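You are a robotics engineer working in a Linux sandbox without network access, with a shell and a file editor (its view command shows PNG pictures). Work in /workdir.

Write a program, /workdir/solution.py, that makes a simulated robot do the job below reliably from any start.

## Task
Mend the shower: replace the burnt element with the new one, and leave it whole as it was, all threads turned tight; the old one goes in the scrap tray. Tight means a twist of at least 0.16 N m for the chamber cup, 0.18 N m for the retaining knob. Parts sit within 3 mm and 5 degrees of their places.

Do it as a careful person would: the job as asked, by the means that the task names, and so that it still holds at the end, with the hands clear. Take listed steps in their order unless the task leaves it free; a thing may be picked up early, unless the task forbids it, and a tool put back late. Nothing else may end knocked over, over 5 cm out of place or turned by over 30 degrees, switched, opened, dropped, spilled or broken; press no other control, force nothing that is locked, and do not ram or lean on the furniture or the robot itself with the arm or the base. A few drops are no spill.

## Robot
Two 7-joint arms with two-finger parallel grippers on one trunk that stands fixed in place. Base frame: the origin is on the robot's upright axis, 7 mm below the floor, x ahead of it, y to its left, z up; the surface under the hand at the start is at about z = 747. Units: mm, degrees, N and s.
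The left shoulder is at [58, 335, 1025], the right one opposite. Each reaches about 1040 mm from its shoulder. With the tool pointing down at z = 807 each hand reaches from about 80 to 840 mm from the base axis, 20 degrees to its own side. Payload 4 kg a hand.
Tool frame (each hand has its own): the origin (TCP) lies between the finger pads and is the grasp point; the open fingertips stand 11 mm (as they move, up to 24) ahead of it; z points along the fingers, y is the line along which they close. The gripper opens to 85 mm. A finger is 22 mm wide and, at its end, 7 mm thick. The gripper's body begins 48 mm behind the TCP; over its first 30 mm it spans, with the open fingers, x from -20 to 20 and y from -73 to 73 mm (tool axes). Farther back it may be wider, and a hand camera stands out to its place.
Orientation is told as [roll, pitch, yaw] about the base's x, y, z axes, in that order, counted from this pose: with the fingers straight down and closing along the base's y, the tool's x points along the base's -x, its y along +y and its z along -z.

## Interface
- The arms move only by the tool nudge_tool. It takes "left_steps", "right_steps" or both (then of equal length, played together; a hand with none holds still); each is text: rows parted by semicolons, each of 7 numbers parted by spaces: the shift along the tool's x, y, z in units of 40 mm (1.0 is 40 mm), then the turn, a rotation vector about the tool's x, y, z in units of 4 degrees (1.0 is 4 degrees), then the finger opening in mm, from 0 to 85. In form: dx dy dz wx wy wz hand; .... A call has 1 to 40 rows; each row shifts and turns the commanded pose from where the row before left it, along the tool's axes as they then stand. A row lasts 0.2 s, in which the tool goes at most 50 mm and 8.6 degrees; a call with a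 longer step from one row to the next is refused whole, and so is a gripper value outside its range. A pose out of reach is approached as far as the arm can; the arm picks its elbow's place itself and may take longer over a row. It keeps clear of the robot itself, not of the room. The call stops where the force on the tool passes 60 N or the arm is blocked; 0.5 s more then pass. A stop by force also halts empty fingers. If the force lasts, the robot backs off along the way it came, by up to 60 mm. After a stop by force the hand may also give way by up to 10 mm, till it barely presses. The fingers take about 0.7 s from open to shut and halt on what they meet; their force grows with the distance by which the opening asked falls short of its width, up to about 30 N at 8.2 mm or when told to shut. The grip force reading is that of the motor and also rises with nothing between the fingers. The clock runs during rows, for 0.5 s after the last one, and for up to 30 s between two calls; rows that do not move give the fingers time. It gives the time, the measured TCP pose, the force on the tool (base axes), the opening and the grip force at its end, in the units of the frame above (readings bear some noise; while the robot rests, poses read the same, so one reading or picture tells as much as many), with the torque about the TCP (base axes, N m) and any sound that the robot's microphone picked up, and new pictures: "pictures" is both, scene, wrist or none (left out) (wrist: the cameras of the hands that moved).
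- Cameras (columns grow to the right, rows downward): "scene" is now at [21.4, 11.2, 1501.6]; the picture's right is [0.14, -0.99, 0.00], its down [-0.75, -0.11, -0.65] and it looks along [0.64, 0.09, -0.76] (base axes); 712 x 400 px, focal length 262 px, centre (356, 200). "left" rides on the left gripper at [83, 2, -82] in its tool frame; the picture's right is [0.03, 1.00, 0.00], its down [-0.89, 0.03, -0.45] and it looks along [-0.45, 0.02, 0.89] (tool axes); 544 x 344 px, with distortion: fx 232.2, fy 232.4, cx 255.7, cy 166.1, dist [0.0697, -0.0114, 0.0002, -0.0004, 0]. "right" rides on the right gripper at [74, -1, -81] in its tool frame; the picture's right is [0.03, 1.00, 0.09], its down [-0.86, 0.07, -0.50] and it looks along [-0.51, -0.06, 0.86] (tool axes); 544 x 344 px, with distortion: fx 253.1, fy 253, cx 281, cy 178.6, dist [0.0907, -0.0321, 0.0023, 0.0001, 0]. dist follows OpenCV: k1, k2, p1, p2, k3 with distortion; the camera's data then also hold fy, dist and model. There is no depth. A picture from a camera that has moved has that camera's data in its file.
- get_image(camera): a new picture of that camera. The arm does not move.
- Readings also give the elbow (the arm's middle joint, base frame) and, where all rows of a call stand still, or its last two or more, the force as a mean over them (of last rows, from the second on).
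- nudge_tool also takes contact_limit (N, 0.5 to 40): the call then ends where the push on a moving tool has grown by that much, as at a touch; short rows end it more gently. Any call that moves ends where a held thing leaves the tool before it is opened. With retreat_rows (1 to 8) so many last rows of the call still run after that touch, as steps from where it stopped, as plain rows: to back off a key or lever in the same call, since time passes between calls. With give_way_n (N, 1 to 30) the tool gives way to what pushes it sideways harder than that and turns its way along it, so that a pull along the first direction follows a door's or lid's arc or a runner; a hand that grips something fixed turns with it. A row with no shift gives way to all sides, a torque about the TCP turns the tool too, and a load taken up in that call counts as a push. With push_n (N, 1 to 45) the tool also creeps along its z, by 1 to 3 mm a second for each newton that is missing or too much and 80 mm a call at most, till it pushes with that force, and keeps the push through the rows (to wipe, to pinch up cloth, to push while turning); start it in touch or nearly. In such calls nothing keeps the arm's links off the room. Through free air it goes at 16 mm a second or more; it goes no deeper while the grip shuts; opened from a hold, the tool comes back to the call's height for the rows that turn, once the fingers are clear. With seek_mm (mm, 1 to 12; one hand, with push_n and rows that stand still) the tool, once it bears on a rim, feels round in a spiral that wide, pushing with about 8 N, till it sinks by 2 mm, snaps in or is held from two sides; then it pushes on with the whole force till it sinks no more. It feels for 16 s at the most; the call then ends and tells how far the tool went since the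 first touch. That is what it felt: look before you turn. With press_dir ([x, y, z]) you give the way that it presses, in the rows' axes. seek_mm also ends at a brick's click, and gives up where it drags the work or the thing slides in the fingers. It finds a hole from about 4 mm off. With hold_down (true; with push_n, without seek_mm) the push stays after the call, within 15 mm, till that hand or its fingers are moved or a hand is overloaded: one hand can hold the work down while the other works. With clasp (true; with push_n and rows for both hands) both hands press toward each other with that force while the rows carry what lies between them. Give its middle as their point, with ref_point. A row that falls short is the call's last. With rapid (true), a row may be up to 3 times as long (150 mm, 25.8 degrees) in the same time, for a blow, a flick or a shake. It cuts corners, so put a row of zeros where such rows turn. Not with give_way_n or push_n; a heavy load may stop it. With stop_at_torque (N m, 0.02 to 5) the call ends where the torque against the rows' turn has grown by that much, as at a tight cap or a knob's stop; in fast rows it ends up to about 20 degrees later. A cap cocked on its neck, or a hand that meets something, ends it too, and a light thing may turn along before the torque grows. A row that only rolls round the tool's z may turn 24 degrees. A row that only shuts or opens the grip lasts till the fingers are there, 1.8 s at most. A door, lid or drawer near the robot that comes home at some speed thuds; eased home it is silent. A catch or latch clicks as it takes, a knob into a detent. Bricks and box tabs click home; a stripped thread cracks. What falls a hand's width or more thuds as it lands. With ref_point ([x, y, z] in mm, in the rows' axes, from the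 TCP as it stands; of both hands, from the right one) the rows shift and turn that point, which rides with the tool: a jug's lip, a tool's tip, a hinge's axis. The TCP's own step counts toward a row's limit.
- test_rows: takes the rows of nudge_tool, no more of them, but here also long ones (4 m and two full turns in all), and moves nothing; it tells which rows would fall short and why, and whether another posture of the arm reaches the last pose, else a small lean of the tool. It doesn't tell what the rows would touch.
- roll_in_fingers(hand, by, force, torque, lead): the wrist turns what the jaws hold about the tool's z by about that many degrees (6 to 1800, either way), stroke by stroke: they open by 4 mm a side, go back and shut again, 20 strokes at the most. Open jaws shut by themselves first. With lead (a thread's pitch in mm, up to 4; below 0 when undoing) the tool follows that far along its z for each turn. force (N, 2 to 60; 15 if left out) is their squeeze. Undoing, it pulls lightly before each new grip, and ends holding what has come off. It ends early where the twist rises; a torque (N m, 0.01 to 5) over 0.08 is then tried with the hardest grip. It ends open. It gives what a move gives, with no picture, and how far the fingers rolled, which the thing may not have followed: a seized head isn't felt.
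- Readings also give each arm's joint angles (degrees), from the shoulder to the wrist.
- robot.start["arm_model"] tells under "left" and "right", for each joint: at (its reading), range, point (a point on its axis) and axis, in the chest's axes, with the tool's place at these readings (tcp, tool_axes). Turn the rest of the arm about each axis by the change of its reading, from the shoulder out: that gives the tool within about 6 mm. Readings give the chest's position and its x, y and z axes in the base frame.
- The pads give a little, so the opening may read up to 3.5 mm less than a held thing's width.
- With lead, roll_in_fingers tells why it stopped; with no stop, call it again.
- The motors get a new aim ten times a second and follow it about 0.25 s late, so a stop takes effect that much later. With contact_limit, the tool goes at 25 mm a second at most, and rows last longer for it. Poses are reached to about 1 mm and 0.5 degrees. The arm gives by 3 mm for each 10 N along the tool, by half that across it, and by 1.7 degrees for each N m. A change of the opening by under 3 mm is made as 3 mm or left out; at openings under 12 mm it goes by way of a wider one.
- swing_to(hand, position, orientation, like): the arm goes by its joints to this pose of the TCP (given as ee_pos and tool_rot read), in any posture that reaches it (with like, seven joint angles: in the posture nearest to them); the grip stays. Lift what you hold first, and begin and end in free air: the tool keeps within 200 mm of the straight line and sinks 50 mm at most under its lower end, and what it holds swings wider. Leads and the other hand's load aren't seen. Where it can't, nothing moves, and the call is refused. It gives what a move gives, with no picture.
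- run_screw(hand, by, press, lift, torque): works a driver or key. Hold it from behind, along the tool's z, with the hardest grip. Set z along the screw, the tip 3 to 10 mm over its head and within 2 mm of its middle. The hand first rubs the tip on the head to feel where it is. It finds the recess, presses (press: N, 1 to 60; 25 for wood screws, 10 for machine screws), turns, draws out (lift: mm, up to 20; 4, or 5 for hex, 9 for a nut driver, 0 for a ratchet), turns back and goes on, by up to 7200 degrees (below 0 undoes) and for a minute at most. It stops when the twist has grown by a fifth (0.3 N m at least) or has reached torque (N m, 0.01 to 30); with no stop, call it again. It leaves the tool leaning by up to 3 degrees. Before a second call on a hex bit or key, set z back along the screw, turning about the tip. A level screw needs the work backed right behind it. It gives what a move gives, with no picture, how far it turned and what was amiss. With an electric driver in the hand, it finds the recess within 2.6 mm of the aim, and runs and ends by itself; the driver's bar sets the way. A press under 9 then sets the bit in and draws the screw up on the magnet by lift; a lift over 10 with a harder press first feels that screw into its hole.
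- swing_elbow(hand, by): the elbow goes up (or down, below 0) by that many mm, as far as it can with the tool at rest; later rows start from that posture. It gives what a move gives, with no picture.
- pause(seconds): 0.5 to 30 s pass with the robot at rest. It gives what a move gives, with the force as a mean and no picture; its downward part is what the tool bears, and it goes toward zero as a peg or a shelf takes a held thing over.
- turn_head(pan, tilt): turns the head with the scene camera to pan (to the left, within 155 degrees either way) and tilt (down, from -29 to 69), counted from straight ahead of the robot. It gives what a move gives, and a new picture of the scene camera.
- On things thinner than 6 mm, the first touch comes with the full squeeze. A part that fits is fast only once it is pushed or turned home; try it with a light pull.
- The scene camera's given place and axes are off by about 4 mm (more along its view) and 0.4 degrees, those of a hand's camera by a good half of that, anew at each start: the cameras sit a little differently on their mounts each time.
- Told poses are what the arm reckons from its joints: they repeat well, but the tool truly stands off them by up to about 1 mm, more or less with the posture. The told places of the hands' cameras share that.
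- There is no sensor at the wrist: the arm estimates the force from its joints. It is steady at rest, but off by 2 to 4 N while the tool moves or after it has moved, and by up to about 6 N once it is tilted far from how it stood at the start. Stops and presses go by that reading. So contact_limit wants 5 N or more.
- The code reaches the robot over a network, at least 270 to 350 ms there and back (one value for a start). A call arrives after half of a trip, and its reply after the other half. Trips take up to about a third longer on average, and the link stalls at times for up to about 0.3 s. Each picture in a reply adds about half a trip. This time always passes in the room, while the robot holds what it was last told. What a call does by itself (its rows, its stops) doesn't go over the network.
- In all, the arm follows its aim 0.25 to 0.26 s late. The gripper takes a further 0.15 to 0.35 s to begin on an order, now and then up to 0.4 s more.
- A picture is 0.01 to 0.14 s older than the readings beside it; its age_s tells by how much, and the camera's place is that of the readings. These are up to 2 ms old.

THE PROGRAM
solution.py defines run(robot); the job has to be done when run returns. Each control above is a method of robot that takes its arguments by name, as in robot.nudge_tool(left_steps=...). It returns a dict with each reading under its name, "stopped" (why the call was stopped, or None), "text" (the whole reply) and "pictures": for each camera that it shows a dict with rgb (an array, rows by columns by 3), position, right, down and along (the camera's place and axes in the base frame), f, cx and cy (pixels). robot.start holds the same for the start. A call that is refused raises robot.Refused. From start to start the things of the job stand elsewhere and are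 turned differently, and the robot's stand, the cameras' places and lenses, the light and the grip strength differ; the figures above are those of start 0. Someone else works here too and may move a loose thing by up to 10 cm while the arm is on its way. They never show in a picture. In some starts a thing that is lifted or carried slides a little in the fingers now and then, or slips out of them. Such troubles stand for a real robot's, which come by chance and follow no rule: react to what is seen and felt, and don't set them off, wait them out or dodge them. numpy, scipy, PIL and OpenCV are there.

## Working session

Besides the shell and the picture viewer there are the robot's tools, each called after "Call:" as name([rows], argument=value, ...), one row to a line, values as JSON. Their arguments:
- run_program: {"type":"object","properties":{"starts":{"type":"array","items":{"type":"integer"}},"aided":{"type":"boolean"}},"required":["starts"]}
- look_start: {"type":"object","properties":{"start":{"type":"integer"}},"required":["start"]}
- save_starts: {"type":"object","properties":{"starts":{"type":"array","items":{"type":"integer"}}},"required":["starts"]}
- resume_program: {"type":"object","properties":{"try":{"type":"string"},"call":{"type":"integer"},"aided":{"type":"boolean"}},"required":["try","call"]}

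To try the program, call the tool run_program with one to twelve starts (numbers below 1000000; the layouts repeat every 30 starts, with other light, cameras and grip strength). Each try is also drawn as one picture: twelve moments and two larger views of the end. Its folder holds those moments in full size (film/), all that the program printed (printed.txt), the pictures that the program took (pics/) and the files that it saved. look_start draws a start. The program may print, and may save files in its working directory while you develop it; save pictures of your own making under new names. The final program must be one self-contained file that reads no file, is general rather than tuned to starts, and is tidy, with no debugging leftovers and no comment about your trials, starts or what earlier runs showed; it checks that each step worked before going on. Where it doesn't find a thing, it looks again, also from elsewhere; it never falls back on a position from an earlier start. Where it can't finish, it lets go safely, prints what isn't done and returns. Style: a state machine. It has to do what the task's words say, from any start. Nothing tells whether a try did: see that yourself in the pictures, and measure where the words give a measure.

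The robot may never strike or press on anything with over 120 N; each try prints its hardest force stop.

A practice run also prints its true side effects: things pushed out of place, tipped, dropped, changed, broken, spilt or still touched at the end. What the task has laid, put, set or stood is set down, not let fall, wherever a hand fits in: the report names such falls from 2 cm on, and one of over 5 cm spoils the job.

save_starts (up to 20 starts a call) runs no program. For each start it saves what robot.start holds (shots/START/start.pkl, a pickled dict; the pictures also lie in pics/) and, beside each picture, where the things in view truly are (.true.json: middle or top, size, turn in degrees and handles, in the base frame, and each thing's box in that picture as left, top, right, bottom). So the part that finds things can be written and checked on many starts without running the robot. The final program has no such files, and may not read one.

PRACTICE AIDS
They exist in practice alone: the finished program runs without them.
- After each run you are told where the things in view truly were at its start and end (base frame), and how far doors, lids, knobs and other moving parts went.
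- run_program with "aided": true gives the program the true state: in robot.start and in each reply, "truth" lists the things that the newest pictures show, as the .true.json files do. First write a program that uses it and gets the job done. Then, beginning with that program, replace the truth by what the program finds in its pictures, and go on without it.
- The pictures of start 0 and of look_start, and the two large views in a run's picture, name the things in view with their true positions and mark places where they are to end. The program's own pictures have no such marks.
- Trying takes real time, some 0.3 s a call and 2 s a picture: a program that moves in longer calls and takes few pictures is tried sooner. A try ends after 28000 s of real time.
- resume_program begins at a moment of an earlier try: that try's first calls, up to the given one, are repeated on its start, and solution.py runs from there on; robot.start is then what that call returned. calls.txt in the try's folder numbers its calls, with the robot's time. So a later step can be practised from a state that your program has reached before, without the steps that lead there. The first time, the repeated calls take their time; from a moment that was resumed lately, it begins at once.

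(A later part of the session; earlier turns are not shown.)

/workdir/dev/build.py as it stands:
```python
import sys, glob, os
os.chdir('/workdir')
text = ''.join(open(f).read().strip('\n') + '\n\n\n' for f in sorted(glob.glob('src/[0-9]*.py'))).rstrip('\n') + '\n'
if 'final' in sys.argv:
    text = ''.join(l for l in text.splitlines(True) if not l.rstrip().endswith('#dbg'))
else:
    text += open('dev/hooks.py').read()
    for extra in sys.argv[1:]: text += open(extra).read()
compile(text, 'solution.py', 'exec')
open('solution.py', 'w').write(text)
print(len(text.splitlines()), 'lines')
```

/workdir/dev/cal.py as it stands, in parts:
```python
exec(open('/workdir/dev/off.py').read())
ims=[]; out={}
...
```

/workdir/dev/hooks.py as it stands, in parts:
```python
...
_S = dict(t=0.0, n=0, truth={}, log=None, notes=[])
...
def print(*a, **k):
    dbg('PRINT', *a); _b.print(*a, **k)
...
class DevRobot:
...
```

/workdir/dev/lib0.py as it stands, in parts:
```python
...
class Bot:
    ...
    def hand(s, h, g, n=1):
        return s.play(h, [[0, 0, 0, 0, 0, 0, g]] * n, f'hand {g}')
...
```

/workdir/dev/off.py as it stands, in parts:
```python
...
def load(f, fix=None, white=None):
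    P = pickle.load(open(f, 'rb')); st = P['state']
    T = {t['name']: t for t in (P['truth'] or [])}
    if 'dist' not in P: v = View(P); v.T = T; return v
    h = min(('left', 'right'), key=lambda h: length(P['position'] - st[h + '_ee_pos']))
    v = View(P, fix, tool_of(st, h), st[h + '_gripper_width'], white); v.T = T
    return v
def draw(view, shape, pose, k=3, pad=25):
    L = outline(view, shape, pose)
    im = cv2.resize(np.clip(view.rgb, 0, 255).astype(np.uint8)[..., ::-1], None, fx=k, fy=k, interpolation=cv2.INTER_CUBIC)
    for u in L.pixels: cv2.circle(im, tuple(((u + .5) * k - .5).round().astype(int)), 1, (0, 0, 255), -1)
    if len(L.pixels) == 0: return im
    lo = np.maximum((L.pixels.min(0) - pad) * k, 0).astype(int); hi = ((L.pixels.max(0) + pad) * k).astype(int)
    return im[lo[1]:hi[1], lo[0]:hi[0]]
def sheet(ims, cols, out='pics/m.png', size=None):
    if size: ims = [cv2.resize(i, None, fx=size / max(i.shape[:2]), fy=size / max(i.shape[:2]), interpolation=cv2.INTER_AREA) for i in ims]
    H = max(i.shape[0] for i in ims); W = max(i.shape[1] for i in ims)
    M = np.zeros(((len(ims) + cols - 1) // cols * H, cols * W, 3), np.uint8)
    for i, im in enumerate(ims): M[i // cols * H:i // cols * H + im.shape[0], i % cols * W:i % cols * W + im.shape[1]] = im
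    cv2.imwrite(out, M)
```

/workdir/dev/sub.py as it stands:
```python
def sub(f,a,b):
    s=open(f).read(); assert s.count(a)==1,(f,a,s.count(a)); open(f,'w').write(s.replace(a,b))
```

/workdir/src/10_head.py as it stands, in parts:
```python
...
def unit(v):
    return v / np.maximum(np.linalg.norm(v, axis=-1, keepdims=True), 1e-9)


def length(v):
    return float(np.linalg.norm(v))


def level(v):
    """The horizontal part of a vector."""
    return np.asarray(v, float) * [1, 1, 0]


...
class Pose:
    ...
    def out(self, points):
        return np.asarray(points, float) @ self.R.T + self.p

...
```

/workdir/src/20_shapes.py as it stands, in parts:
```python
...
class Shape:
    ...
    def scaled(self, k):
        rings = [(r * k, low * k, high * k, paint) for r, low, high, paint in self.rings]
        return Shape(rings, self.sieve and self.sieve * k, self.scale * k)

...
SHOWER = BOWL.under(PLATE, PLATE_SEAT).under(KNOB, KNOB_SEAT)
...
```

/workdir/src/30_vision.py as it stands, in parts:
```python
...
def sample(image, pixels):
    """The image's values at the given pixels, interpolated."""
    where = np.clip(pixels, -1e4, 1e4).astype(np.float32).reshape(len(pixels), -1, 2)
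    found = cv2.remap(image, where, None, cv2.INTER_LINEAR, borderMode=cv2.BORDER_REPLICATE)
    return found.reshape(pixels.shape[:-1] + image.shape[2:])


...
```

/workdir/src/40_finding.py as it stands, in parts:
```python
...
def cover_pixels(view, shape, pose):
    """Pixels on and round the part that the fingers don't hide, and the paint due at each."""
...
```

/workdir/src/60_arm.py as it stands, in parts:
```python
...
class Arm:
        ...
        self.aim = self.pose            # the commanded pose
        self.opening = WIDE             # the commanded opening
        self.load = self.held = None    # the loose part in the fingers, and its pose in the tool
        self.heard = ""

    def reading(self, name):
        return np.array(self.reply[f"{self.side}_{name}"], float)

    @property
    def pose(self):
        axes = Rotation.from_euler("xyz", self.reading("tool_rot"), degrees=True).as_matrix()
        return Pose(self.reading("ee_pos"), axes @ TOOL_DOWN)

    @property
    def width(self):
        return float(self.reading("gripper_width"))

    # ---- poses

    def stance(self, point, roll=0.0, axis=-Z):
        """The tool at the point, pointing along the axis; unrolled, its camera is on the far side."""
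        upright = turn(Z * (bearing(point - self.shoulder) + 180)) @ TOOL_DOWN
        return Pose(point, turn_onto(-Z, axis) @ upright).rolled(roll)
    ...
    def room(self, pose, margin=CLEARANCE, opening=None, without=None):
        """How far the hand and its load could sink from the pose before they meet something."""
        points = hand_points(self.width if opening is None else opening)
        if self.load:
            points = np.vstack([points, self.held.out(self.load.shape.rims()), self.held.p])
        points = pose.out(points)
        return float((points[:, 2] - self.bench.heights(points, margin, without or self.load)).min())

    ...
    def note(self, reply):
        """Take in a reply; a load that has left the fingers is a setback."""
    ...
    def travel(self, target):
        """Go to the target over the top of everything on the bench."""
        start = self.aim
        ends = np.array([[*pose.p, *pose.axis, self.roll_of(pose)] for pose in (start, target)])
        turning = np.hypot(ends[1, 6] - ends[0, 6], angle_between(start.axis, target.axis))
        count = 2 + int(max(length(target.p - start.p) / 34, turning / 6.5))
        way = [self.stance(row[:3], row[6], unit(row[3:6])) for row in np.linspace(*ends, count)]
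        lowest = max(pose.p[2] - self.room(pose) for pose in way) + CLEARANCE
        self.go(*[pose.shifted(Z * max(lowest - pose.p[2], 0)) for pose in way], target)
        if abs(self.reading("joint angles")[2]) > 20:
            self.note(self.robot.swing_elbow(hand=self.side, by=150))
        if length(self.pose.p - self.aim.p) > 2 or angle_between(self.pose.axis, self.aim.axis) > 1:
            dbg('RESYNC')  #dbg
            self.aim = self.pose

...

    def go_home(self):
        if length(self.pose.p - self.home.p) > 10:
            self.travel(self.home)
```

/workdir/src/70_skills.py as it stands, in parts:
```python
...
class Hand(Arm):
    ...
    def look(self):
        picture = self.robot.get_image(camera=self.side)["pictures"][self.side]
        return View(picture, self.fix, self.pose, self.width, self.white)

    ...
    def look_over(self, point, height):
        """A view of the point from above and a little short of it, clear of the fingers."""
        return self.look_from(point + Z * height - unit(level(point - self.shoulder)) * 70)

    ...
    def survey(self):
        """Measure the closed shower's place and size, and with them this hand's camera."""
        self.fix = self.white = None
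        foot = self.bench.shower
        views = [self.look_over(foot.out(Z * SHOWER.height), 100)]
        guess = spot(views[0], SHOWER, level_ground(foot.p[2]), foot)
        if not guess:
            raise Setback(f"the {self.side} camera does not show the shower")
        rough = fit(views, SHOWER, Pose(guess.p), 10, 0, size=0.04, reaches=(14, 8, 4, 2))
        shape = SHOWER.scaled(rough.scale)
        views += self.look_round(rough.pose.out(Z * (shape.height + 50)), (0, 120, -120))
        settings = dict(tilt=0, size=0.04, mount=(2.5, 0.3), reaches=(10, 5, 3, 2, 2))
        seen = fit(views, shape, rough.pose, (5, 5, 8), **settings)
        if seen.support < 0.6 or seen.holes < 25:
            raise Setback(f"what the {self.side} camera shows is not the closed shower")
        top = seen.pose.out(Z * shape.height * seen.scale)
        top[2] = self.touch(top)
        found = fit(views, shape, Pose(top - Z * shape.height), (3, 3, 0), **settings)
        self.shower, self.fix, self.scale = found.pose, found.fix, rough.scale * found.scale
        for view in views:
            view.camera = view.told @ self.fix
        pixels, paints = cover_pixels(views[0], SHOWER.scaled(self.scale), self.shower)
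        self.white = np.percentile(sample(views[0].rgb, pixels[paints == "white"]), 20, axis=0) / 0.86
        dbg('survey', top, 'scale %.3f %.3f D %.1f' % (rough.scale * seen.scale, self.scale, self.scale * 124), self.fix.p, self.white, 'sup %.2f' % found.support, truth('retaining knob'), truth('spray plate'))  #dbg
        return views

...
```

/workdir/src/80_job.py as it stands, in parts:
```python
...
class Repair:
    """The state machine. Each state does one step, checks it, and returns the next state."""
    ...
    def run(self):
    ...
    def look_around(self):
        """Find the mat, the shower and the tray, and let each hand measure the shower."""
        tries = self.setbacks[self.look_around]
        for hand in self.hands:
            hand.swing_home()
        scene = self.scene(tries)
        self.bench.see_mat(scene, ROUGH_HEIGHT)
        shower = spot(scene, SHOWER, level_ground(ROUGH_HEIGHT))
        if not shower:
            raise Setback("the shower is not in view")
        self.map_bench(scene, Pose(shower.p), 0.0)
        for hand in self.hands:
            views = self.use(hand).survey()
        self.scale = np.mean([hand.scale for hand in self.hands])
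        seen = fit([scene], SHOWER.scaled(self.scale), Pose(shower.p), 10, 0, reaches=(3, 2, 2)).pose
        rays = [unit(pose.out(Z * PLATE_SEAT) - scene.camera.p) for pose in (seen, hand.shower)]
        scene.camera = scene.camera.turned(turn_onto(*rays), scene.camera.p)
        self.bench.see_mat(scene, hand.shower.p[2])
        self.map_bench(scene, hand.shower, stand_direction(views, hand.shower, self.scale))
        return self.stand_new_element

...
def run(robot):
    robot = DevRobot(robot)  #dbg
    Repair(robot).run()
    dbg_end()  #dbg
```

View /workdir/pics/m.png

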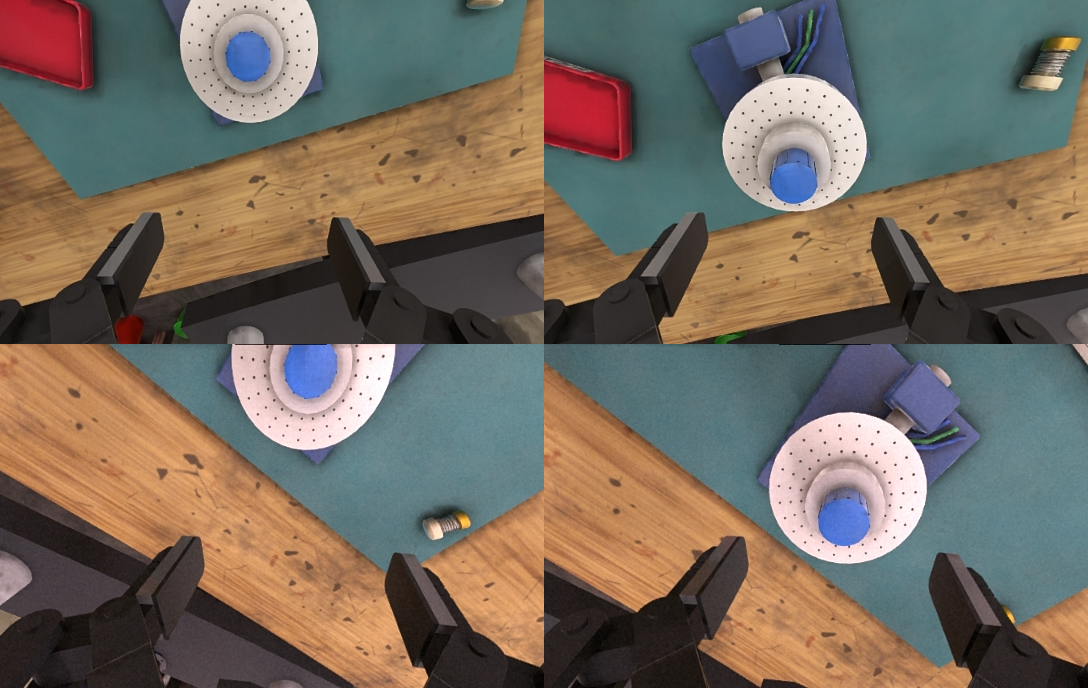

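```bash
cd /workdir && python3 - <<'E'
exec(open('dev/sub.py').read())
sub('src/70_skills.py','unit(level(point - self.shoulder)) * 70)','unit(level(point - self.shoulder)) * 15)')
sub('src/70_skills.py','''cover_pixels(views[0], SHOWER.scaled(self.scale), self.shower)
        self.white = np.percentile(sample(views[0].rgb,''','''cover_pixels(views[1], SHOWER.scaled(self.scale), self.shower)
        self.white = np.percentile(sample(views[1].rgb,''')
sub('src/60_arm.py','''        if abs(self.reading("joint angles")[2]) > 20:
            self.note(self.robot.swing_elbow(hand=self.side, by=150))
''','')
sub('src/30_vision.py','''    where = np.clip(pixels, -1e4, 1e4).astype(np.float32).reshape(len(pixels), -1, 2)
''','''    if not len(pixels):
        return np.zeros(pixels.shape[:-1] + image.shape[2:])
    where = np.clip(pixels, -1e4, 1e4).astype(np.float32).reshape(len(pixels), -1, 2)
''')
E
cat > dev/replay.py <<'E'
# exec this, then: job = replay('runs/xxx', upto=N)  -> runs current src against recorded replies until call N is done
exec(open('/workdir/dev/off.py').read())
def records(d):
    f = open(d + '/rec.pkl', 'rb'); out = []
    while True:
        try: out.append(pickle.load(f))
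        except EOFError: return out
def decoded(r):
    r = dict(r); r['pictures'] = {c: {**p, 'rgb': cv2.imdecode(p['rgb'], 1)} for c, p in r['pictures'].items()}; return r
class Stop(BaseException): pass
class Fake:
    replay = True
    class Refused(Exception): pass
    def __init__(s, d, upto):
        s.rec = records(d); s.start = decoded(s.rec[0][2]); s.i = 0; s.upto = min(upto, len(s.rec) - 1)
    def __getattr__(s, name):
        def call(**kw):
            s.i += 1
            if s.i > s.upto or s.rec[s.i][0] != name: raise Stop('stop at %d' % s.i)
            return decoded(s.rec[s.i][2])
        return call
FITS = []
_fit = fit
def fit(views, shape, pose, *a, **k):
    r = _fit(views, shape, pose, *a, **k); FITS.append((_S['n'], list(views), shape, pose, r)); return r
def replay(d, upto=10**9, log=False):
    _S['n'] = 0; FITS.clear()
    _S['log'] = open('/tmp/replay.log', 'w')
    job = Repair(DevRobot(Fake(d, upto)))
    try: job.run()
    except Stop as e: print(e)
    return job
def show_fits(lo, hi, cols=5, size=360):
    ims = []
    for n, views, shape, pose, r in FITS:
        if lo <= n <= hi:
            for v in views:
                im = np.ascontiguousarray(draw(v, shape.scaled(r.scale), r.pose))
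                im = cv2.resize(im, None, fx=size / max(im.shape[:2]), fy=size / max(im.shape[:2]), interpolation=cv2.INTER_AREA)
                cv2.putText(im, '%d sup %.2f' % (n, r.support), (4, 14), 0, 0.5, (0, 255, 255), 1); ims.append(im)
    sheet(ims, cols)
E
cat > dev/l <<'E'
#!/bin/bash
# dev/l RUN [from to]: log without calls, or with calls in a range
f=$(ls -d /workdir/runs/$1*| tail -1)/log.txt
if [ -z "$2" ]; then grep -v -e '\]   \. ' -e ' track ' -e '\] guess' $f | cut -c1-250; else awk -v a=$2 -v b=$3 '{n=substr($1,2)+0; if(n>=a&&n<=b)print}' $f | cut -c1-250; fi
E
chmod +x dev/l; python3 dev/build.py
```

```text
1544 lines
```

Call:
run_program(starts=[0], aided=true)

```text
start 0: the program ran to its end; ended at 285 s after 108 calls; force stops 0; side effects: none; picture: runs/017_start0/film.png
truly, at the start (base frame, mm): spray plate middle [660.0, 42.0, 859.0], turned -94.0 degrees; new element middle [614.0, -224.0, 772.0], turned -106.0 degrees; retaining knob middle [660.0, 42.0, 894.0], turned -94.0 degrees; scrap tray top [782.0, 273.0, 762.0], turned 49.0 degrees; clamped shower body middle [682.0, 40.0, 798.0], turned -94.0 degrees
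truly, at the end (base frame, mm): spray plate middle [660.0, 42.0, 859.0], turned -94.0 degrees; new element middle [616.0, -223.0, 772.0], turned -107.0 degrees; retaining knob middle [660.0, 42.0, 894.0], turned -94.0 degrees; scrap tray top [782.0, 273.0, 762.0], turned 49.0 degrees
stand_new_element: there is no free spot for the new element
freeing the right hand: there is no free spot for the new element
stand_new_element: there is no free spot for the new element
freeing the right hand: there is no free spot for the new element
stand_new_element: there is no free spot for the new element
freeing the right hand: there is no free spot for the new element
stand_new_element: there is no free spot for the new element
freeing the right hand: there is no free spot for the new element
stand_new_element: there is no free spot for the new element
freeing the right hand: there is no free spot for the new element
Not done: take the burnt element out and put it in the scrap tray; fit the new element; leave the shower closed and tight
t=285 calls=108
```

```bash
cd /workdir && dev/l 017 | head -30; dev/l 017 30 48
```

```text
[0 0] STATE look_around
[3 18] tray [784.49 272.7  768.  ] [67.69 48.12] True T:[782.0, 273.0, 762.0] yaw 49.0 tilt None z None size 120.0
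[3 18] bench [654.59  41.53 769.63] 0.0 mat [810.57  41.21 750.  ] [329.63 271.27] leaflet gap 219 [237.52  99.18] 
[16 45] touch height-top -1.90
[16 45] survey [660.77  42.13 908.4 ] scale 1.029 1.030 D 127.7 [1.15 1.94 0.54] [214.1  199.14 190.63] sup 0.95 T:[660.0, 42.0, 894.0] yaw -94.0 tilt 0 z [880.0, 909.0] size 33.0 T:[660.0, 42.0, 859.0] yaw -94.0 tilt 0 z [839.0, 880.0] size 128.0
[18 55] RESYNC
[30 78] touch height-top 0.05
[30 78] survey [660.23  41.89 908.39] scale 1.030 1.030 D 127.7 [ 2.33 -0.78 -0.23] [223.2  192.28 194.36] sup 0.93 T:[660.0, 42.0, 894.0] yaw -94.0 tilt 0 z [880.0, 909.0] size 33.0 T:[660.0, 42.0, 859.0] yaw -94.0 tilt 0 z [839.0, 880.0] size 128.0
[30 78] tray [773.37 267.79 775.72] [66.66 47.48] True T:[782.0, 273.0, 769.0] yaw 49.0 tilt 0 z [758.0, 779.0] size 128.0
[30 78] bench [660.22  41.89 757.72] -6 mat [800.12  39.41 757.72] [326.28 268.33] leaflet gap 202 [234.33  98.78] T:[682.0, 40.0, 798.0] yaw -94.0 tilt 0 z [758.0, 838.0] size 154.0
[30 78] STATE stand_new_element
[37 93] measure new element [ 614.39 -222.97  770.82] [-0.86  0.49  0.12] sup 0.78 [0.35, 0.47] T:[614.0, -224.0, 772.0] yaw -106.0 tilt 86 z [752.0, 792.0] size 30.0
[37 93] turn_up width 30 tool axis [ 0.3  -0.17 -0.94] x [-0.82  0.46 -0.34] goal [0. 0. 1.] [ 21.  43.   0. 100.  34.  28. 100.]
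[42 112] shut new element w-width -0.7 off [-11.26  -1.54  22.41]
[42 112] PRINT stand_new_element: there is no free spot for the new element
[44 114] PRINT freeing the right hand: there is no free spot for the new element
[46 118] STATE stand_new_element
[49 128] RESYNC
[52 133] measure new element [ 615.62 -222.71  771.1 ] [-0.86  0.5   0.12] sup 0.80 [0.36, 0.5] T:[615.0, -223.0, 772.0] yaw -107.0 tilt 86 z [752.0, 792.0] size 30.0
[52 133] turn_up width 30 tool axis [ 0.49 -0.29 -0.82] x [-0.71  0.42 -0.57] goal [0. 0. 1.] [ 29.  45.   0. 109.  79.  30.  49.]
[57 151] shut new element w-width -1.1 off [-10.96   0.15  26.08]
[57 151] PRINT stand_new_element: there is no free spot for the new element
[59 154] PRINT freeing the right hand: there is no free spot for the new element
[61 157] STATE stand_new_element
[67 172] measure new element [ 615.51 -222.78  770.91] [-0.86  0.5   0.12] sup 0.80 [0.39, 0.45] T:[615.0, -223.0, 772.0] yaw -107.0 tilt 86 z [752.0, 792.0] size 30.0
[67 172] turn_up width 30 tool axis [ 0.5  -0.29 -0.82] x [-0.71  0.41 -0.57] goal [0. 0. 1.] [ 29.  45.   0. 109.  79.  30.  49.]
[72 190] shut new element w-width -1.1 off [-11.37  -0.38  27.  ]
[72 190] PRINT stand_new_element: there is no free spot for the new element
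[74 193] PRINT freeing the right hand: there is no free spot for the new element
[76 196] STATE stand_new_element
[30 78]   . nudge r 1  p [658.2, 40.6, 947.7] r [5.3, -3.2, -28.5] F [0.0, -1.0, 0.7] Tz 0.07 w 85.1 0.1 j [24, 61, -37, 30, 33, 88, 110] 
[30 78] touch height-top 0.05
[30 78] survey [660.23  41.89 908.39] scale 1.030 1.030 D 127.7 [ 2.33 -0.78 -0.23] [223.2  192.28 194.36] sup 0.93 T:[660.0, 42.0, 894.0] yaw -94.0 tilt 0 z [880.0, 909.0] size 33.0 T:[660.0, 42.0, 859.0] yaw -94.0 tilt 0 z [839.0, 880.0] size 128.0
[30 78] tray [773.37 267.79 775.72] [66.66 47.48] True T:[782.0, 273.0, 769.0] yaw 49.0 tilt 0 z [758.0, 779.0] size 128.0
[30 78] bench [660.22  41.89 757.72] -6 mat [800.12  39.41 757.72] [326.28 268.33] leaflet gap 202 [234.33  98.78] T:[682.0, 40.0, 798.0] yaw -94.0 tilt 0 z [758.0, 838.0] size 154.0
[30 78] STATE stand_new_element
[31 80]   . nudge r 1  p [658.2, 40.6, 947.7] r [5.3, -3.2, -28.5] F [0.2, -0.9, 0.6] Tz 0.08 w 85.1 0.0 j [24, 61, -37, 30, 33, 88, 110] 
[32 84]   . nudge r 21  p [533.2, -188.9, 957.0] r [0.0, 0.2, -163.1] F [0.5, -1.5, 0.5] Tz -0.13 w 85.1 0.0 j [9, 30, -12, 84, 6, 66, -5] 
[32 84]    track [ 0.48 -0.57 -0.72] [ 0.06 -0.19  0.2 ]
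[33 84]   . get_image {'camera': 'right'}
[33 84] guess [ 634.04 -236.15  765.89] [-0.84  0.53  0.13] sup 0.86 score 0.44
[33 84] guess [ 634.03 -236.13  765.66] [-0.84  0.52  0.13] sup 0.85 score 0.44
[33 84] guess [ 634.01 -236.14  765.93] [-0.84  0.52  0.13] sup 0.89 score 0.46
[33 84] guess [ 634.04 -236.07  765.94] [-0.84  0.52  0.13] sup 0.86 score 0.45
[34 88]   . nudge r 11  p [615.4, -223.8, 841.2] r [-0.2, 0.1, 135.8] F [0.7, -1.0, 1.0] Tz 0.04 w 85.1 0.1 j [12, 45, 3, 77, -3, 57, -53] 
[34 88]    track [ 1.06  0.08 -1.1 ] [ 0.07 -0.21 -0.05]
[35 88]   . get_image {'camera': 'right'}
[35 88] guess [ 632.7  -236.27  778.14] [-0.82  0.54 -0.19] sup 0.69 score 0.26
[35 88] guess [ 630.   -233.42  774.25] [-0.82  0.53 -0.22] sup 0.57 score 0.20
[35 88] guess [ 632.92 -234.73  767.04] [-0.85  0.52  0.06] sup 0.89 score 0.35
[35 88] guess [ 630.51 -233.31  767.55] [-0.84  0.54 -0.08] sup 0.59 score 0.24
[36 93]   . nudge r 16  p [615.2, -223.7, 841.9] r [0.2, 0.0, 45.9] F [-0.9, 0.2, 1.0] Tz 0.0 w 85.1 0.0 j [25, 47, 26, 78, -22, 60, -129] 
[36 93]    track [ 0.86  0.18 -0.4 ] [0.14 0.14 0.05]
[37 93]   . get_image {'camera': 'right'}
[37 93] measure new element [ 614.39 -222.97  770.82] [-0.86  0.49  0.12] sup 0.78 [0.35, 0.47] T:[614.0, -224.0, 772.0] yaw -106.0 tilt 86 z [752.0, 792.0] size 30.0
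[37 93] turn_up width 30 tool axis [ 0.3  -0.17 -0.94] x [-0.82  0.46 -0.34] goal [0. 0. 1.] [ 21.  43.   0. 100.  34.  28. 100.]
[38 96]   . nudge r 1  p [615.2, -223.7, 842.1] r [0.2, -0.1, 46.0] F [-0.8, -0.3, 0.9] Tz 0.01 w 50.4 0.1 j [25, 47, 26, 78, -22, 60, -129] 
[39 105]   . nudge r 40  p [600.3, -214.0, 831.6] r [9.9, -14.9, -63.1] F [-1.3, -2.1, 0.8] Tz 0.2 w 50.4 0.0 j [3, 42, -26, 96, 48, 43, 62] 
[40 107]   . nudge r 6  p [597.9, -213.3, 817.7] r [0.1, -20.1, -29.5] F [-0.5, -1.1, 1.1] Tz 0.2 w 50.4 0.1 j [2, 44, -30, 98, 59, 44, 84] 
[40 107]    track [ 0.83 -0.12 -0.08] [ 0.03 -0.13  0.  ]
[41 110]   . nudge r 11 {'contact_limit': 6.0} p [599.3, -212.8, 787.9] r [0.2, -20.1, -29.5] F [-0.6, -1.2, 1.6] Tz 0.11 w 50.4 0.2 j [3, 47, -28, 99, 62, 41, 80] 
[42 112]   . nudge r 1  p [599.2, -212.7, 788.0] r [0.2, -20.1, -29.5] F [-0.6, -0.8, 1.6] Tz 0.1 w 29.2 29.8 j [3, 47, -28, 99, 62, 41, 80] 
[42 112] shut new element w-width -0.7 off [-11.26  -1.54  22.41]
[42 112] PRINT stand_new_element: there is no free spot for the new element
[43 113]   . nudge l 1  p [419.9, 419.9, 1030.2] r [0.0, 0.0, -166.0] F [-1.6, 0.5, 0.3] Tz 0.36 w 84.8 0.1 j [4, 10, 22, 99, -4, 72, 5] 
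[44 114]   . nudge l 3  p [419.3, 419.6, 1066.0] r [0.0, 0.1, -166.1] F [-1.9, 1.6, -0.1] Tz 0.01 w 84.8 0.1 j [4, 8, 22, 94, -3, 78, 4] 
[44 114]    track [-0.67 -0.32  1.3 ] [ 0.02 -0.1  -0.14]
[44 114] PRINT freeing the right hand: there is no free spot for the new element
[45 116]   . nudge r 1  p [599.3, -212.8, 787.7] r [0.2, -20.1, -29.5] F [-1.2, -0.5, 0.6] Tz 0.09 w 49.7 0.2 j [3, 47, -28, 99, 62, 41, 80] 
[46 118]   . nudge r 3  p [598.1, -213.6, 822.7] r [0.2, -20.1, -29.6] F [-0.2, -0.6, 2.0] Tz -0.01 w 49.7 0.0 j [1, 44, -31, 98, 58, 44, 84] 
[46 118]    track [ 1.03 -0.42 -0.08] [ 0.11 -0.18 -0.06]
[46 118] STATE stand_new_element
[47 119]   . nudge l 4  p [419.5, 419.6, 1030.0] r [0.0, 0.0, -166.0] F [-2.4, -0.1, 3.2] Tz 0.17 w 84.8 0.0 j [4, 10, 22, 99, -4, 72, 5] 
[47 119]    track [-0.47 -0.32  0.3 ] [ 0.    0.   -0.04]
[48 121]   . nudge r 1  p [598.1, -213.3, 822.2] r [0.2, -20.0, -29.5] F [-0.2, -0.6, 1.5] Tz 0.0 w 85.1 0.0 j [1, 44, -30, 98, 58, 44, 84] 
```

```bash
cd /workdir && python3 - <<'E'
exec(open('dev/sub.py').read())
sub('src/60_arm.py','''        if self.load:
            points = np.vstack''','''        if self.load and self.load is not without:
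            points = np.vstack''')
sub('src/80_job.py','''        for hand in self.hands:
            for step in ([hand.put_aside] if hand.load else []) + [hand.let_go]:''','''        for hand in [hand for hand in self.hands if not hand.at_home]:
            for step in ([hand.put_aside] if hand.load else []) + [hand.let_go]:''')
sub('src/60_arm.py','''    def go_home(self):
        if length(self.pose.p - self.home.p) > 10:
''','''    @property
    def at_home(self):
        return length(self.pose.p - self.home.p) < 10

    def go_home(self):
        if not self.at_home:
''')
E
python3 dev/build.py; grep -B2 RESYNC runs/017_start0/log.txt | cut -c1-200
```

```text
1548 lines
[18 55]   . nudge r 17  p [642.8, 33.6, 1018.0] r [-0.1, 7.0, -148.2] F [-0.2, -0.8, -0.2] Tz 0.02 w 85.1 0.0 j [29, 54, -11, 27, 10, 92, -3] 
[18 55]    track [0.93 0.03 2.07] [ 0.08  0.05 -0.2 ]
[18 55] RESYNC
--
[49 128]   . nudge r 32  p [617.1, -220.9, 843.6] r [0.0, 0.2, 136.1] F [-0.6, -0.2, 0.5] Tz -0.01 w 85.1 0.0 j [12, 46, 2, 76, -2, 58, -54] 
[49 128]    track [ 1.95  0.73 -0.6 ] [-0.14 -0.14  0.04]
[49 128] RESYNC
--
[94 246]   . nudge r 32  p [614.4, -221.1, 844.1] r [-0.3, -0.1, 136.1] F [0.1, -1.1, 0.2] Tz 0.02 w 84.8 0.0 j [12, 45, 3, 77, -3, 58, -53] 
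[94 246]    track [-1.67  1.12 -0.16] [ 0.29 -0.14  0.12]
[94 246] RESYNC
--
[108 285]   . nudge r 36  p [418.9, -418.8, 1031.1] r [0.1, 0.2, 166.0] F [0.5, 0.6, 1.0] Tz 0.01 w 48.8 0.1 j [-17, 10, -3, 99, 1, 71, -1] 
[108 285]    track [-1.33  1.28  1.4 ] [-0.15 -0.17  0.04]
[108 285] RESYNC
```

Call:
run_program(starts=[0,4], aided=true)

```text
start 0: the program ran to its end; ended at 645 s after 260 calls; force stops 0; side effects: none; picture: runs/018_start0/film.png
truly, at the start (base frame, mm): spray plate middle [660.0, 42.0, 859.0], turned -94.0 degrees; new element middle [614.0, -224.0, 772.0], turned -106.0 degrees; retaining knob middle [660.0, 42.0, 894.0], turned -94.0 degrees; scrap tray top [782.0, 273.0, 762.0], turned 49.0 degrees; clamped shower body middle [682.0, 40.0, 798.0], turned -94.0 degrees
truly, at the end (base frame, mm): spray plate middle [420.0, -78.0, 767.0], turned -120.0 degrees; new element middle [632.0, 51.0, 836.0], turned -11.0 degrees; chamber cup middle [459.0, 121.0, 787.0], turned 90.0 degrees; retaining knob middle [597.0, 222.0, 773.0], turned -146.0 degrees; burnt element middle [783.0, 283.0, 786.0], turned -20.0 degrees; scrap tray top [782.0, 273.0, 762.0], turned 49.0 degrees
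fit_new_element: the fingers felt nothing where the top should be
fit_new_element: the fingers missed the new element
fit_new_element: the fingers missed the new element
fit_new_element: the fingers missed the new element
fit_new_element: the fingers missed the new element
Not done: fit the new element; leave the shower closed and tight
t=645 calls=260

start 4: the program ran to its end; ended at 684 s after 292 calls; force stops 0; side effects: none; picture: runs/018_start4/film.png
truly, at the start (base frame, mm): spray plate middle [649.0, -61.0, 845.0], turned -94.0 degrees; new element middle [593.0, -166.0, 762.0], turned -102.0 degrees; retaining knob middle [649.0, -61.0, 878.0], turned -94.0 degrees; scrap tray top [775.0, 147.0, 753.0], turned 91.0 degrees; clamped shower body middle [669.0, -63.0, 787.0], turned -94.0 degrees
truly, at the end (base frame, mm): spray plate middle [449.0, -101.0, 756.0], turned -89.0 degrees; new element middle [628.0, -40.0, 822.0], turned 117.0 degrees; chamber cup middle [690.0, -321.0, 787.0], turned 61.0 degrees; retaining knob middle [469.0, 40.0, 751.0], turned 160.0 degrees; burnt element middle [781.0, 147.0, 775.0], turned 143.0 degrees; scrap tray top [775.0, 147.0, 753.0], turned 91.0 degrees
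fit_new_element: the fingers felt nothing where the top should be
fit_new_element: the fingers missed the new element
fit_new_element: the fingers missed the new element
fit_new_element: the fingers missed the new element
fit_new_element: the fingers missed the new element
Not done: fit the new element; leave the shower closed and tight
t=684 calls=292
```

```bash
cd /workdir && dev/l 018_start0 | sed -n '10,110p'
```

```text
[30 78] bench [660.03  42.04 758.25] -6 mat [799.78  39.41 758.25] [326.08 268.22] leaflet gap 202 [234.21  98.74] T:[682.0, 40.0, 798.0] yaw -94.0 tilt 0 z [758.0, 838.0] size 154.0
[30 78] STATE stand_new_element
[34 89] RESYNC
[37 94] measure new element [ 614.6  -223.42  771.07] [-0.85  0.51  0.12] sup 0.81 [0.38, 0.47] T:[614.0, -224.0, 772.0] yaw -106.0 tilt 86 z [752.0, 792.0] size 30.0
[37 94] turn_up width 30 tool axis [ 0.49 -0.29 -0.82] x [-0.7   0.42 -0.57] goal [0. 0. 1.] [ 29.  45.   0. 109.  79.  30.  49.]
[42 112] shut new element w-width -1.0 off [-9.9  -0.63 27.7 ]
[44 117] hold new element slid 1.0 sup 0.94 [ 0.64 -0.49  0.58 -0.25  0.   -0.37] mid [ 580.24 -157.13  797.13] T:[580.0, -158.0, 798.0] yaw -91.0 tilt 3 z [773.0, 822.0] size 30.0
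[46 121] set_down new element dz 0.5
[53 137] measure new element [ 578.29 -157.6   780.62] [ 0.06 -0.07  1.  ] sup 0.83 [0.44, 0.4] T:[579.0, -159.0, 782.0] yaw -92.0 tilt 0 z [758.0, 806.0] size 30.0
[53 137] STATE open_shower
[54 143] RESYNC
[58 151] see_shower [-0.13 -0.12 -0.27] sup 1.00 holes 57 T:[682.0, 40.0, 798.0] yaw -94.0 tilt 0 z [758.0, 838.0] size 154.0
[58 151] shows blue [np.float32(0.9755869), np.float32(0.76035476)]
[62 162] shut knob w-width -0.5 off [ 0.46 -0.01 14.2 ]
[64 170] unscrew h 2.1 rise 0.0
[71 189] unscrew h 3.6 rise 0.0
[78 208] unscrew h 5.4 rise 0.0
[85 227] unscrew h 7.4 rise 0.0
[92 246] unscrew h 8.8 rise 0.0
[99 265] unscrew h 10.5 rise 0.0
[106 284] unscrew h 12.5 rise 9.3
[108 288] came along 4.0 [ 0.34 -2.2  -8.25]
[110 292] hold knob slid 6.8 sup 0.86 [-0.97  0.54  6.7  -1.18 -0.06  6.71] mid [598.68 222.3  788.19] T:[598.0, 222.0, 784.0] yaw -146.0 tilt 1 z [769.0, 799.0] size 33.0
[112 297] set_down knob dz -2.3
[114 300] STATE open_shower
[118 310] see_shower [ 0.16  0.31 -0.15] sup 1.00 holes 55 T:[682.0, 40.0, 798.0] yaw -94.0 tilt 0 z [758.0, 838.0] size 154.0
[118 310] shows blue [np.float32(0.0011576447), np.float32(0.0010726828)]
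[122 322] shut plate w-width -0.4 off [ 0.12  0.4  18.98]
[124 332] RESYNC
[125 332] hold plate slid 0.7 sup 0.98 [-0.48  0.38 -0.17 -0.53  0.4  -0.17] mid [421.25 -80.87 782.02] T:[421.0, -81.0, 782.0] yaw -120.0 tilt 0 z [762.0, 803.0] size 128.0
[127 336] set_down plate dz -1.1
[129 339] STATE open_shower
[133 347] see_shower [-0.04  0.01  0.6 ] sup 1.00 holes 0 T:[682.0, 40.0, 798.0] yaw -94.0 tilt 0 z [758.0, 838.0] size 154.0
[133 347] shows char [np.float32(0.025958505), np.float32(0.121607035)]
[137 363] shut cup w-width 0.7 off [-0.05  0.08 12.67]
[139 371] unscrew h 3.8 rise 0.0
[146 390] unscrew h 7.2 rise 0.0
[153 409] unscrew h 8.9 rise 9.0
[156 417] hold cup slid 3.2 sup 0.79 [ 0.54  0.86  2.88 -1.34  0.32  2.91] mid [459.34 122.13 801.44] T:[459.0, 122.0, 799.0] yaw 90.0 tilt 1 z [758.0, 840.0] size 51.0
[158 421] set_down cup dz 2.0
[160 424] STATE open_shower
[164 431] see_shower [-0.22 -0.19  0.63] sup 1.00 holes 0 T:[682.0, 40.0, 798.0] yaw -94.0 tilt 0 z [758.0, 838.0] size 154.0
[164 431] shows char [np.float32(0.769362), np.float32(0.7779741)]
[164 431] STATE scrap_burnt_element
[168 437] see_shower [0.06 0.13 0.14] sup 1.00 holes 0 T:[682.0, 40.0, 798.0] yaw -94.0 tilt 0 z [758.0, 838.0] size 154.0
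[168 437] shows char [np.float32(0.77455693), np.float32(0.7777157)]
[172 448] shut burnt element w-width -0.6 off [-0.07  0.32 23.17]
[175 453] tray [778.22 276.78 776.25] [64.83 53.72] True T:[782.0, 273.0, 769.0] yaw 49.0 tilt 0 z [758.0, 779.0] size 128.0
[177 458] hold burnt element slid 9.7 sup 0.76 [-9.24 -0.11  2.82 -2.6   0.08  3.3 ] mid [778.75 277.12 800.76] T:[778.0, 276.0, 802.0] yaw -19.0 tilt 3 z [777.0, 827.0] size 30.0
[179 464] set_down burnt element dz -3.1
[181 467] STATE check_tray
[183 471] tray [782.1  273.35 776.25] [64.74 48.25] True T:[782.0, 273.0, 769.0] yaw 49.0 tilt 0 z [758.0, 779.0] size 128.0
[183 471] STATE fit_new_element
[184 475] RESYNC
[188 484] see_shower [-0.06  0.18  1.44] sup 1.00 holes 0 T:[682.0, 40.0, 798.0] yaw -94.0 tilt 0 z [758.0, 838.0] size 154.0
[188 484] shows char [np.float32(0.10751971), np.float32(0.08467887)]
[193 496] measure new element [ 577.62 -157.71  781.06] [ 0.11 -0.08  0.99] sup 0.82 [0.43, 0.31] T:[579.0, -159.0, 782.0] yaw -92.0 tilt 0 z [758.0, 806.0] size 30.0
[197 507] shut new element w-width -0.3 off [ 0.46 -1.09 21.8 ]
[201 513] shut new element w-width 0.3 off [-0.44  0.37 21.86]
[203 516] hold new element slid 6.1 sup 0.74 [-3.89  3.52  3.2  -1.5  -0.31  3.57] mid [659.93  42.65 872.06] T:[663.0, 42.0, 873.0] yaw -78.0 tilt 8 z [846.0, 899.0] size 30.0
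[206 522] offer new element over 4.4 foot off [-0.56  0.06  0.  ] 
[208 525] offer new element over 4.6 foot off [-1.13  0.92  0.  ] 
[210 529] offer new element over 3.2 foot off [-0.16 -0.94  0.  ] 
[211 532] pushed over 3.1 
[216 545] PRINT fit_new_element: the fingers felt nothing where the top should be
[218 549] STATE fit_new_element
[223 561] see_shower [ 0.21 -0.05  0.81] sup 1.00 holes 0 T:[682.0, 40.0, 798.0] yaw -94.0 tilt 0 z [758.0, 838.0] size 154.0
[223 561] shows char [np.float32(0.111350894), np.float32(0.15260868)]
[227 572] shut new element w-width -18.3 off [-1.71  1.85 25.78]
[227 572] PRINT fit_new_element: the fingers missed the new element
[229 575] STATE fit_new_element
[233 583] see_shower [-0.07 -0.03  0.72] sup 1.00 holes 0 T:[682.0, 40.0, 798.0] yaw -94.0 tilt 0 z [758.0, 838.0] size 154.0
[233 583] shows char [np.float32(0.0729485), np.float32(0.21366435)]
[237 594] shut new element w-width -19.0 off [ 0.    0.35 24.28]
[237 594] PRINT fit_new_element: the fingers missed the new element
[239 597] STATE fit_new_element
[240 600] RESYNC
[243 605] see_shower [0.1  0.14 1.47] sup 1.00 holes 0 T:[682.0, 40.0, 798.0] yaw -94.0 tilt 0 z [758.0, 838.0] size 154.0
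[243 605] shows char [np.float32(0.13127962), np.float32(0.14848754)]
[247 616] shut new element w-width -29.8 off [-0.42 -0.24 22.88]
[247 616] PRINT fit_new_element: the fingers missed the new element
[249 619] STATE fit_new_element
[253 626] see_shower [-0.06  0.07  0.91] sup 1.00 holes 0 T:[682.0, 40.0, 798.0] yaw -94.0 tilt 0 z [758.0, 838.0] size 154.0
[253 626] shows char [np.float32(0.17644078), np.float32(0.1798924)]
[257 638] shut new element w-width -29.8 off [-0.25 -0.14 24.28]
[257 638] PRINT fit_new_element: the fingers missed the new element
[260 645] RESYNC
[260 645] PRINT Not done: fit the new element; leave the shower closed and tight
[260 645] END
```

```bash
cd /workdir && dev/l 018_start0 184 216 | grep -v guess | cut -c1-200; cat > /tmp/r.py <<'E'
exec(open('/workdir/dev/replay.py').read())
job=replay('runs/018_start0',205)
FITS[:]=[f for f in FITS if (f[0] in (44,110,156,177,203)) or (f[0] in (53,193) )]
show_fits(0,300,5,380)
E
python3 /tmp/r.py
```

```text
[184 475]   . nudge l 14  p [417.8, 418.0, 1028.1] r [0.1, 0.1, -165.6] F [-2.0, 0.1, 0.7] Tz 0.11 w 49.7 0.0 j [17, 10, 38, 100, -7, 72, 8] 
[184 475]    track [-2.17 -1.92 -1.6 ] [-0.07 -0.12  0.36]
[184 475] RESYNC
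[185 480]   . nudge r 18  p [659.4, 42.7, 958.7] r [-6.4, 1.0, 131.9] F [0.6, -0.8, 1.7] Tz -0.01 w 85.1 0.1 j [33, 58, 7, 29, -6, 87, -78] 
[185 480]    track [-0.63  0.66  0.18] [0.09 0.09 0.15]
[186 480]   . get_image {'camera': 'right'}
[187 484]   . nudge r 8  p [659.7, 41.6, 958.8] r [6.6, 1.3, -68.1] F [-0.2, -0.5, 2.1] Tz 0.01 w 85.1 0.1 j [23, 62, -42, 28, 38, 90, 70] 
[188 484]   . get_image {'camera': 'right'}
[188 484] see_shower [-0.06  0.18  1.44] sup 1.00 holes 0 T:[682.0, 40.0, 798.0] yaw -94.0 tilt 0 z [758.0, 838.0] size 154.0
[188 484] shows char [np.float32(0.10751971), np.float32(0.08467887)]
[189 486]   . nudge r 1  p [659.5, 41.9, 958.7] r [6.5, 1.3, -68.2] F [-0.4, -0.5, 1.7] Tz 0.01 w 85.1 0.1 j [23, 62, -42, 28, 37, 90, 70] 
[190 491]   . nudge r 23  p [577.5, -157.1, 854.5] r [0.0, -0.2, 143.4] F [0.1, -0.1, 1.0] Tz 0.02 w 85.1 0.1 j [10, 43, -14, 80, 11, 58, -64] 
[190 491]    track [-0.79  0.5   0.52] [ 0.12  0.16 -0.01]
[191 491]   . get_image {'camera': 'right'}
[192 496]   . nudge r 16  p [577.1, -157.6, 854.4] r [-0.1, -0.1, 53.3] F [0.1, -1.1, 2.3] Tz -0.04 w 85.1 0.1 j [24, 42, 10, 82, -8, 57, -139] 
[192 496]    track [-1.19  0.    0.42] [ 0.02 -0.14 -0.11]
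[193 496]   . get_image {'camera': 'right'}
[193 496] measure new element [ 577.62 -157.71  781.06] [ 0.11 -0.08  0.99] sup 0.82 [0.43, 0.31] T:[579.0, -159.0, 782.0] yaw -92.0 tilt 0 z [758.0, 806.0] size 30.0
[194 498]   . nudge r 1  p [577.2, -157.6, 854.4] r [-0.1, -0.1, 53.4] F [0.5, -0.9, 2.3] Tz -0.04 w 50.4 0.0 j [24, 42, 9, 82, -8, 57, -139] 
[195 501]   . nudge r 11  p [579.9, -159.1, 832.9] r [4.8, -6.3, 107.8] F [0.2, 0.7, 1.1] Tz 0.0 w 50.4 0.0 j [10, 48, -8, 75, 0, 62, -88] 
[195 501]    track [-0.23  0.32 -0.31] [ 0.11  0.07 -0.11]
[196 504]   . nudge r 11 {'contact_limit': 6.0} p [579.1, -159.2, 802.8] r [4.8, -6.2, 107.7] F [0.8, -1.3, 1.4] Tz 0.03 w 50.4 0.0 j [11, 50, -8, 77, 0, 58, -88] 
[197 507]   . nudge r 1  p [578.9, -159.3, 802.8] r [4.8, -6.2, 107.7] F [0.8, -0.7, 0.8] Tz 0.04 w 29.5 29.3 j [11, 50, -8, 77, 0, 58, -88] 
[197 507] shut new element w-width -0.3 off [ 0.46 -1.09 21.8 ]
[198 508]   . nudge r 1  p [578.9, -159.3, 802.8] r [4.8, -6.2, 107.8] F [0.7, -0.7, 1.0] Tz 0.04 w 46.1 0.0 j [11, 50, -8, 77, 0, 58, -88] 
[199 510]   . nudge r 5  p [579.0, -159.3, 802.3] r [-6.0, -4.7, -161.6] F [0.7, 0.7, 0.5] Tz -0.11 w 46.1 0.0 j [-9, 61, -52, 76, 41, 68, -26] 
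[200 511]   . nudge r 1  p [578.1, -159.7, 802.6] r [-6.2, -1.3, -162.3] F [-0.5, -0.5, 0.8] Tz -0.06 w 46.1 0.1 j [-11, 59, -52, 80, 42, 62, -28] 
[200 511]    track [-0.99  0.06 -0.7 ] [ 0.01  0.04 -0.35]
[201 513]   . nudge r 1  p [578.1, -159.7, 802.9] r [-6.3, -1.3, -162.0] F [-0.6, -0.4, 1.3] Tz -0.06 w 30.1 30.1 j [-11, 59, -52, 80, 42, 62, -28] 
[201 513] shut new element w-width 0.3 off [-0.44  0.37 21.86]
[202 516]   . nudge r 11  p [659.2, 42.2, 893.9] r [0.0, 3.4, -148.5] F [0.1, -0.1, 0.1] Tz -0.14 w 29.5 29.4 j [22, 68, -49, 29, 45, 88, -13] 
[202 516]    track [-0.05  0.5   0.33] [-0.14 -0.01 -0.35]
[203 516]   . get_image {'camera': 'right'}
[203 516] hold new element slid 6.1 sup 0.74 [-3.89  3.52  3.2  -1.5  -0.31  3.57] mid [659.93  42.65 872.06] T:[663.0, 42.0, 873.0] yaw -78.0 tilt 8 z [846.0, 899.0] size 30.0
[204 518]   . nudge r 3  p [660.6, 42.3, 888.8] r [-4.9, 6.5, -148.6] F [-0.7, -0.3, 1.1] Tz 0.05 w 29.5 30.1 j [17, 66, -52, 38, 42, 81, -14] 
[204 518]    track [ 0.1   0.39 -0.41] [ 0.08 -0.05 -0.1 ]
[205 519]   . nudge r 2  p [660.5, 41.9, 890.5] r [-4.9, 6.5, -148.6] F [-0.6, 0.5, 1.3] Tz 0.01 w 29.5 30.1 j [17, 66, -52, 38, 42, 81, -14] 
[205 519]    track [-0.   -0.01 -0.3 ] [ 0.08 -0.05 -0.1 ]
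[206 522]   . nudge r 12 {'contact_limit': 6.0} p [659.9, 41.9, 875.6] r [-4.9, 6.5, -148.6] F [-0.8, 0.3, 1.6] Tz 0.03 w 29.5 29.6 j [16, 66, -51, 40, 42, 79, -14] CONTACT
[206 522] offer new element over 4.4 foot off [-0.56  0.06  0.  ] 
[207 524]   . nudge r 2  p [659.9, 41.8, 878.3] r [-4.9, 6.5, -148.6] F [-0.3, 1.1, 0.3] Tz -0.08 w 29.5 30.1 j [16, 66, -51, 40, 42, 79, -14] 
[207 524]    track [ 0.06 -0.72  0.7 ] [ 0.08 -0.05 -0.18]
[208 525]   . nudge r 6 {'contact_limit': 6.0} p [659.4, 42.8, 875.8] r [-4.9, 6.4, -148.6] F [0.5, 0.1, 0.8] Tz 0.11 w 29.5 30.1 j [17, 66, -51, 40, 42, 79, -14] CONTACT
[208 525] offer new element over 4.6 foot off [-1.13  0.92  0.  ] 
[209 526]   . nudge r 2  p [660.5, 40.3, 878.7] r [-4.9, 6.5, -148.6] F [-0.3, -0.8, 0.8] Tz -0.03 w 29.5 29.8 j [16, 66, -51, 40, 42, 79, -14] 
[209 526]    track [-0.11 -0.34  0.9 ] [ 0.08 -0.05 -0.01]
[210 529]   . nudge r 6 {'contact_limit': 6.0} p [660.3, 40.9, 874.4] r [-4.9, 6.5, -148.6] F [-0.5, -1.0, 1.4] Tz -0.02 w 29.5 29.4 j [16, 66, -50, 40, 42, 79, -14] CONTACT
[210 529] offer new element over 3.2 foot off [-0.16 -0.94  0.  ] 
[211 532]   . nudge r 15 {'contact_limit': 21.0} p [660.7, 41.2, 874.3] r [-4.9, 7.1, -148.8] F [-4.5, -2.9, 17.8] Tz -0.1 w 29.5 29.5 j [16, 66, -50, 41, 42, 78, -14] 
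[211 532] pushed over 3.1 
[212 535]   . nudge r 1  p [661.7, 41.3, 874.1] r [-4.9, 7.0, -148.8] F [-0.5, -0.7, 0.6] Tz -0.07 w 50.0 0.1 j [16, 66, -50, 41, 42, 78, -14] 
[213 536]   . nudge r 3  p [660.3, 40.2, 895.6] r [-4.7, 6.4, -148.8] F [0.4, -0.3, 1.2] Tz -0.18 w 50.0 0.0 j [17, 65, -50, 38, 41, 81, -13] 
[213 536]    track [-0.31 -0.44  0.2 ] [-0.14 -0.07 -0.23]
[214 538]   . nudge r 1  p [660.4, 40.2, 895.8] r [-4.7, 6.4, -148.8] F [0.3, 0.1, 1.1] Tz -0.18 w 0.0 24.3 j [17, 65, -50, 38, 41, 81, -13] 
[215 539]   . nudge r 3  p [658.5, 41.7, 909.6] r [0.1, 3.7, -148.5] F [-0.1, -1.1, 0.8] Tz 0.01 w 0.0 23.7 j [23, 66, -47, 28, 43, 90, -12] 
[215 539]    track [-0.23  0.26  0.57] [ 0.02 -0.22 -0.33]
[216 545]   . nudge r 25 {'contact_limit': 30.0} p [661.7, 41.6, 879.7] r [0.1, 4.3, -148.6] F [4.1, 1.3, 9.5] Tz 0.11 w 0.0 24.4 j [22, 67, -46, 33, 42, 84, -13] 
[216 545] PRINT fit_new_element: the fingers felt nothing where the top should beTraceback (most recent call last):
  File "/tmp/r.py", line 2, in <module>
    job=replay('runs/018_start0',205)
  File "<string>", line 29, in replay
  File "<string>", line 15, in __init__
  File "<string>", line 4, in records
FileNotFoundError: [Errno 2] No such file or directory: 'runs/018_start0/rec.pkl'
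```

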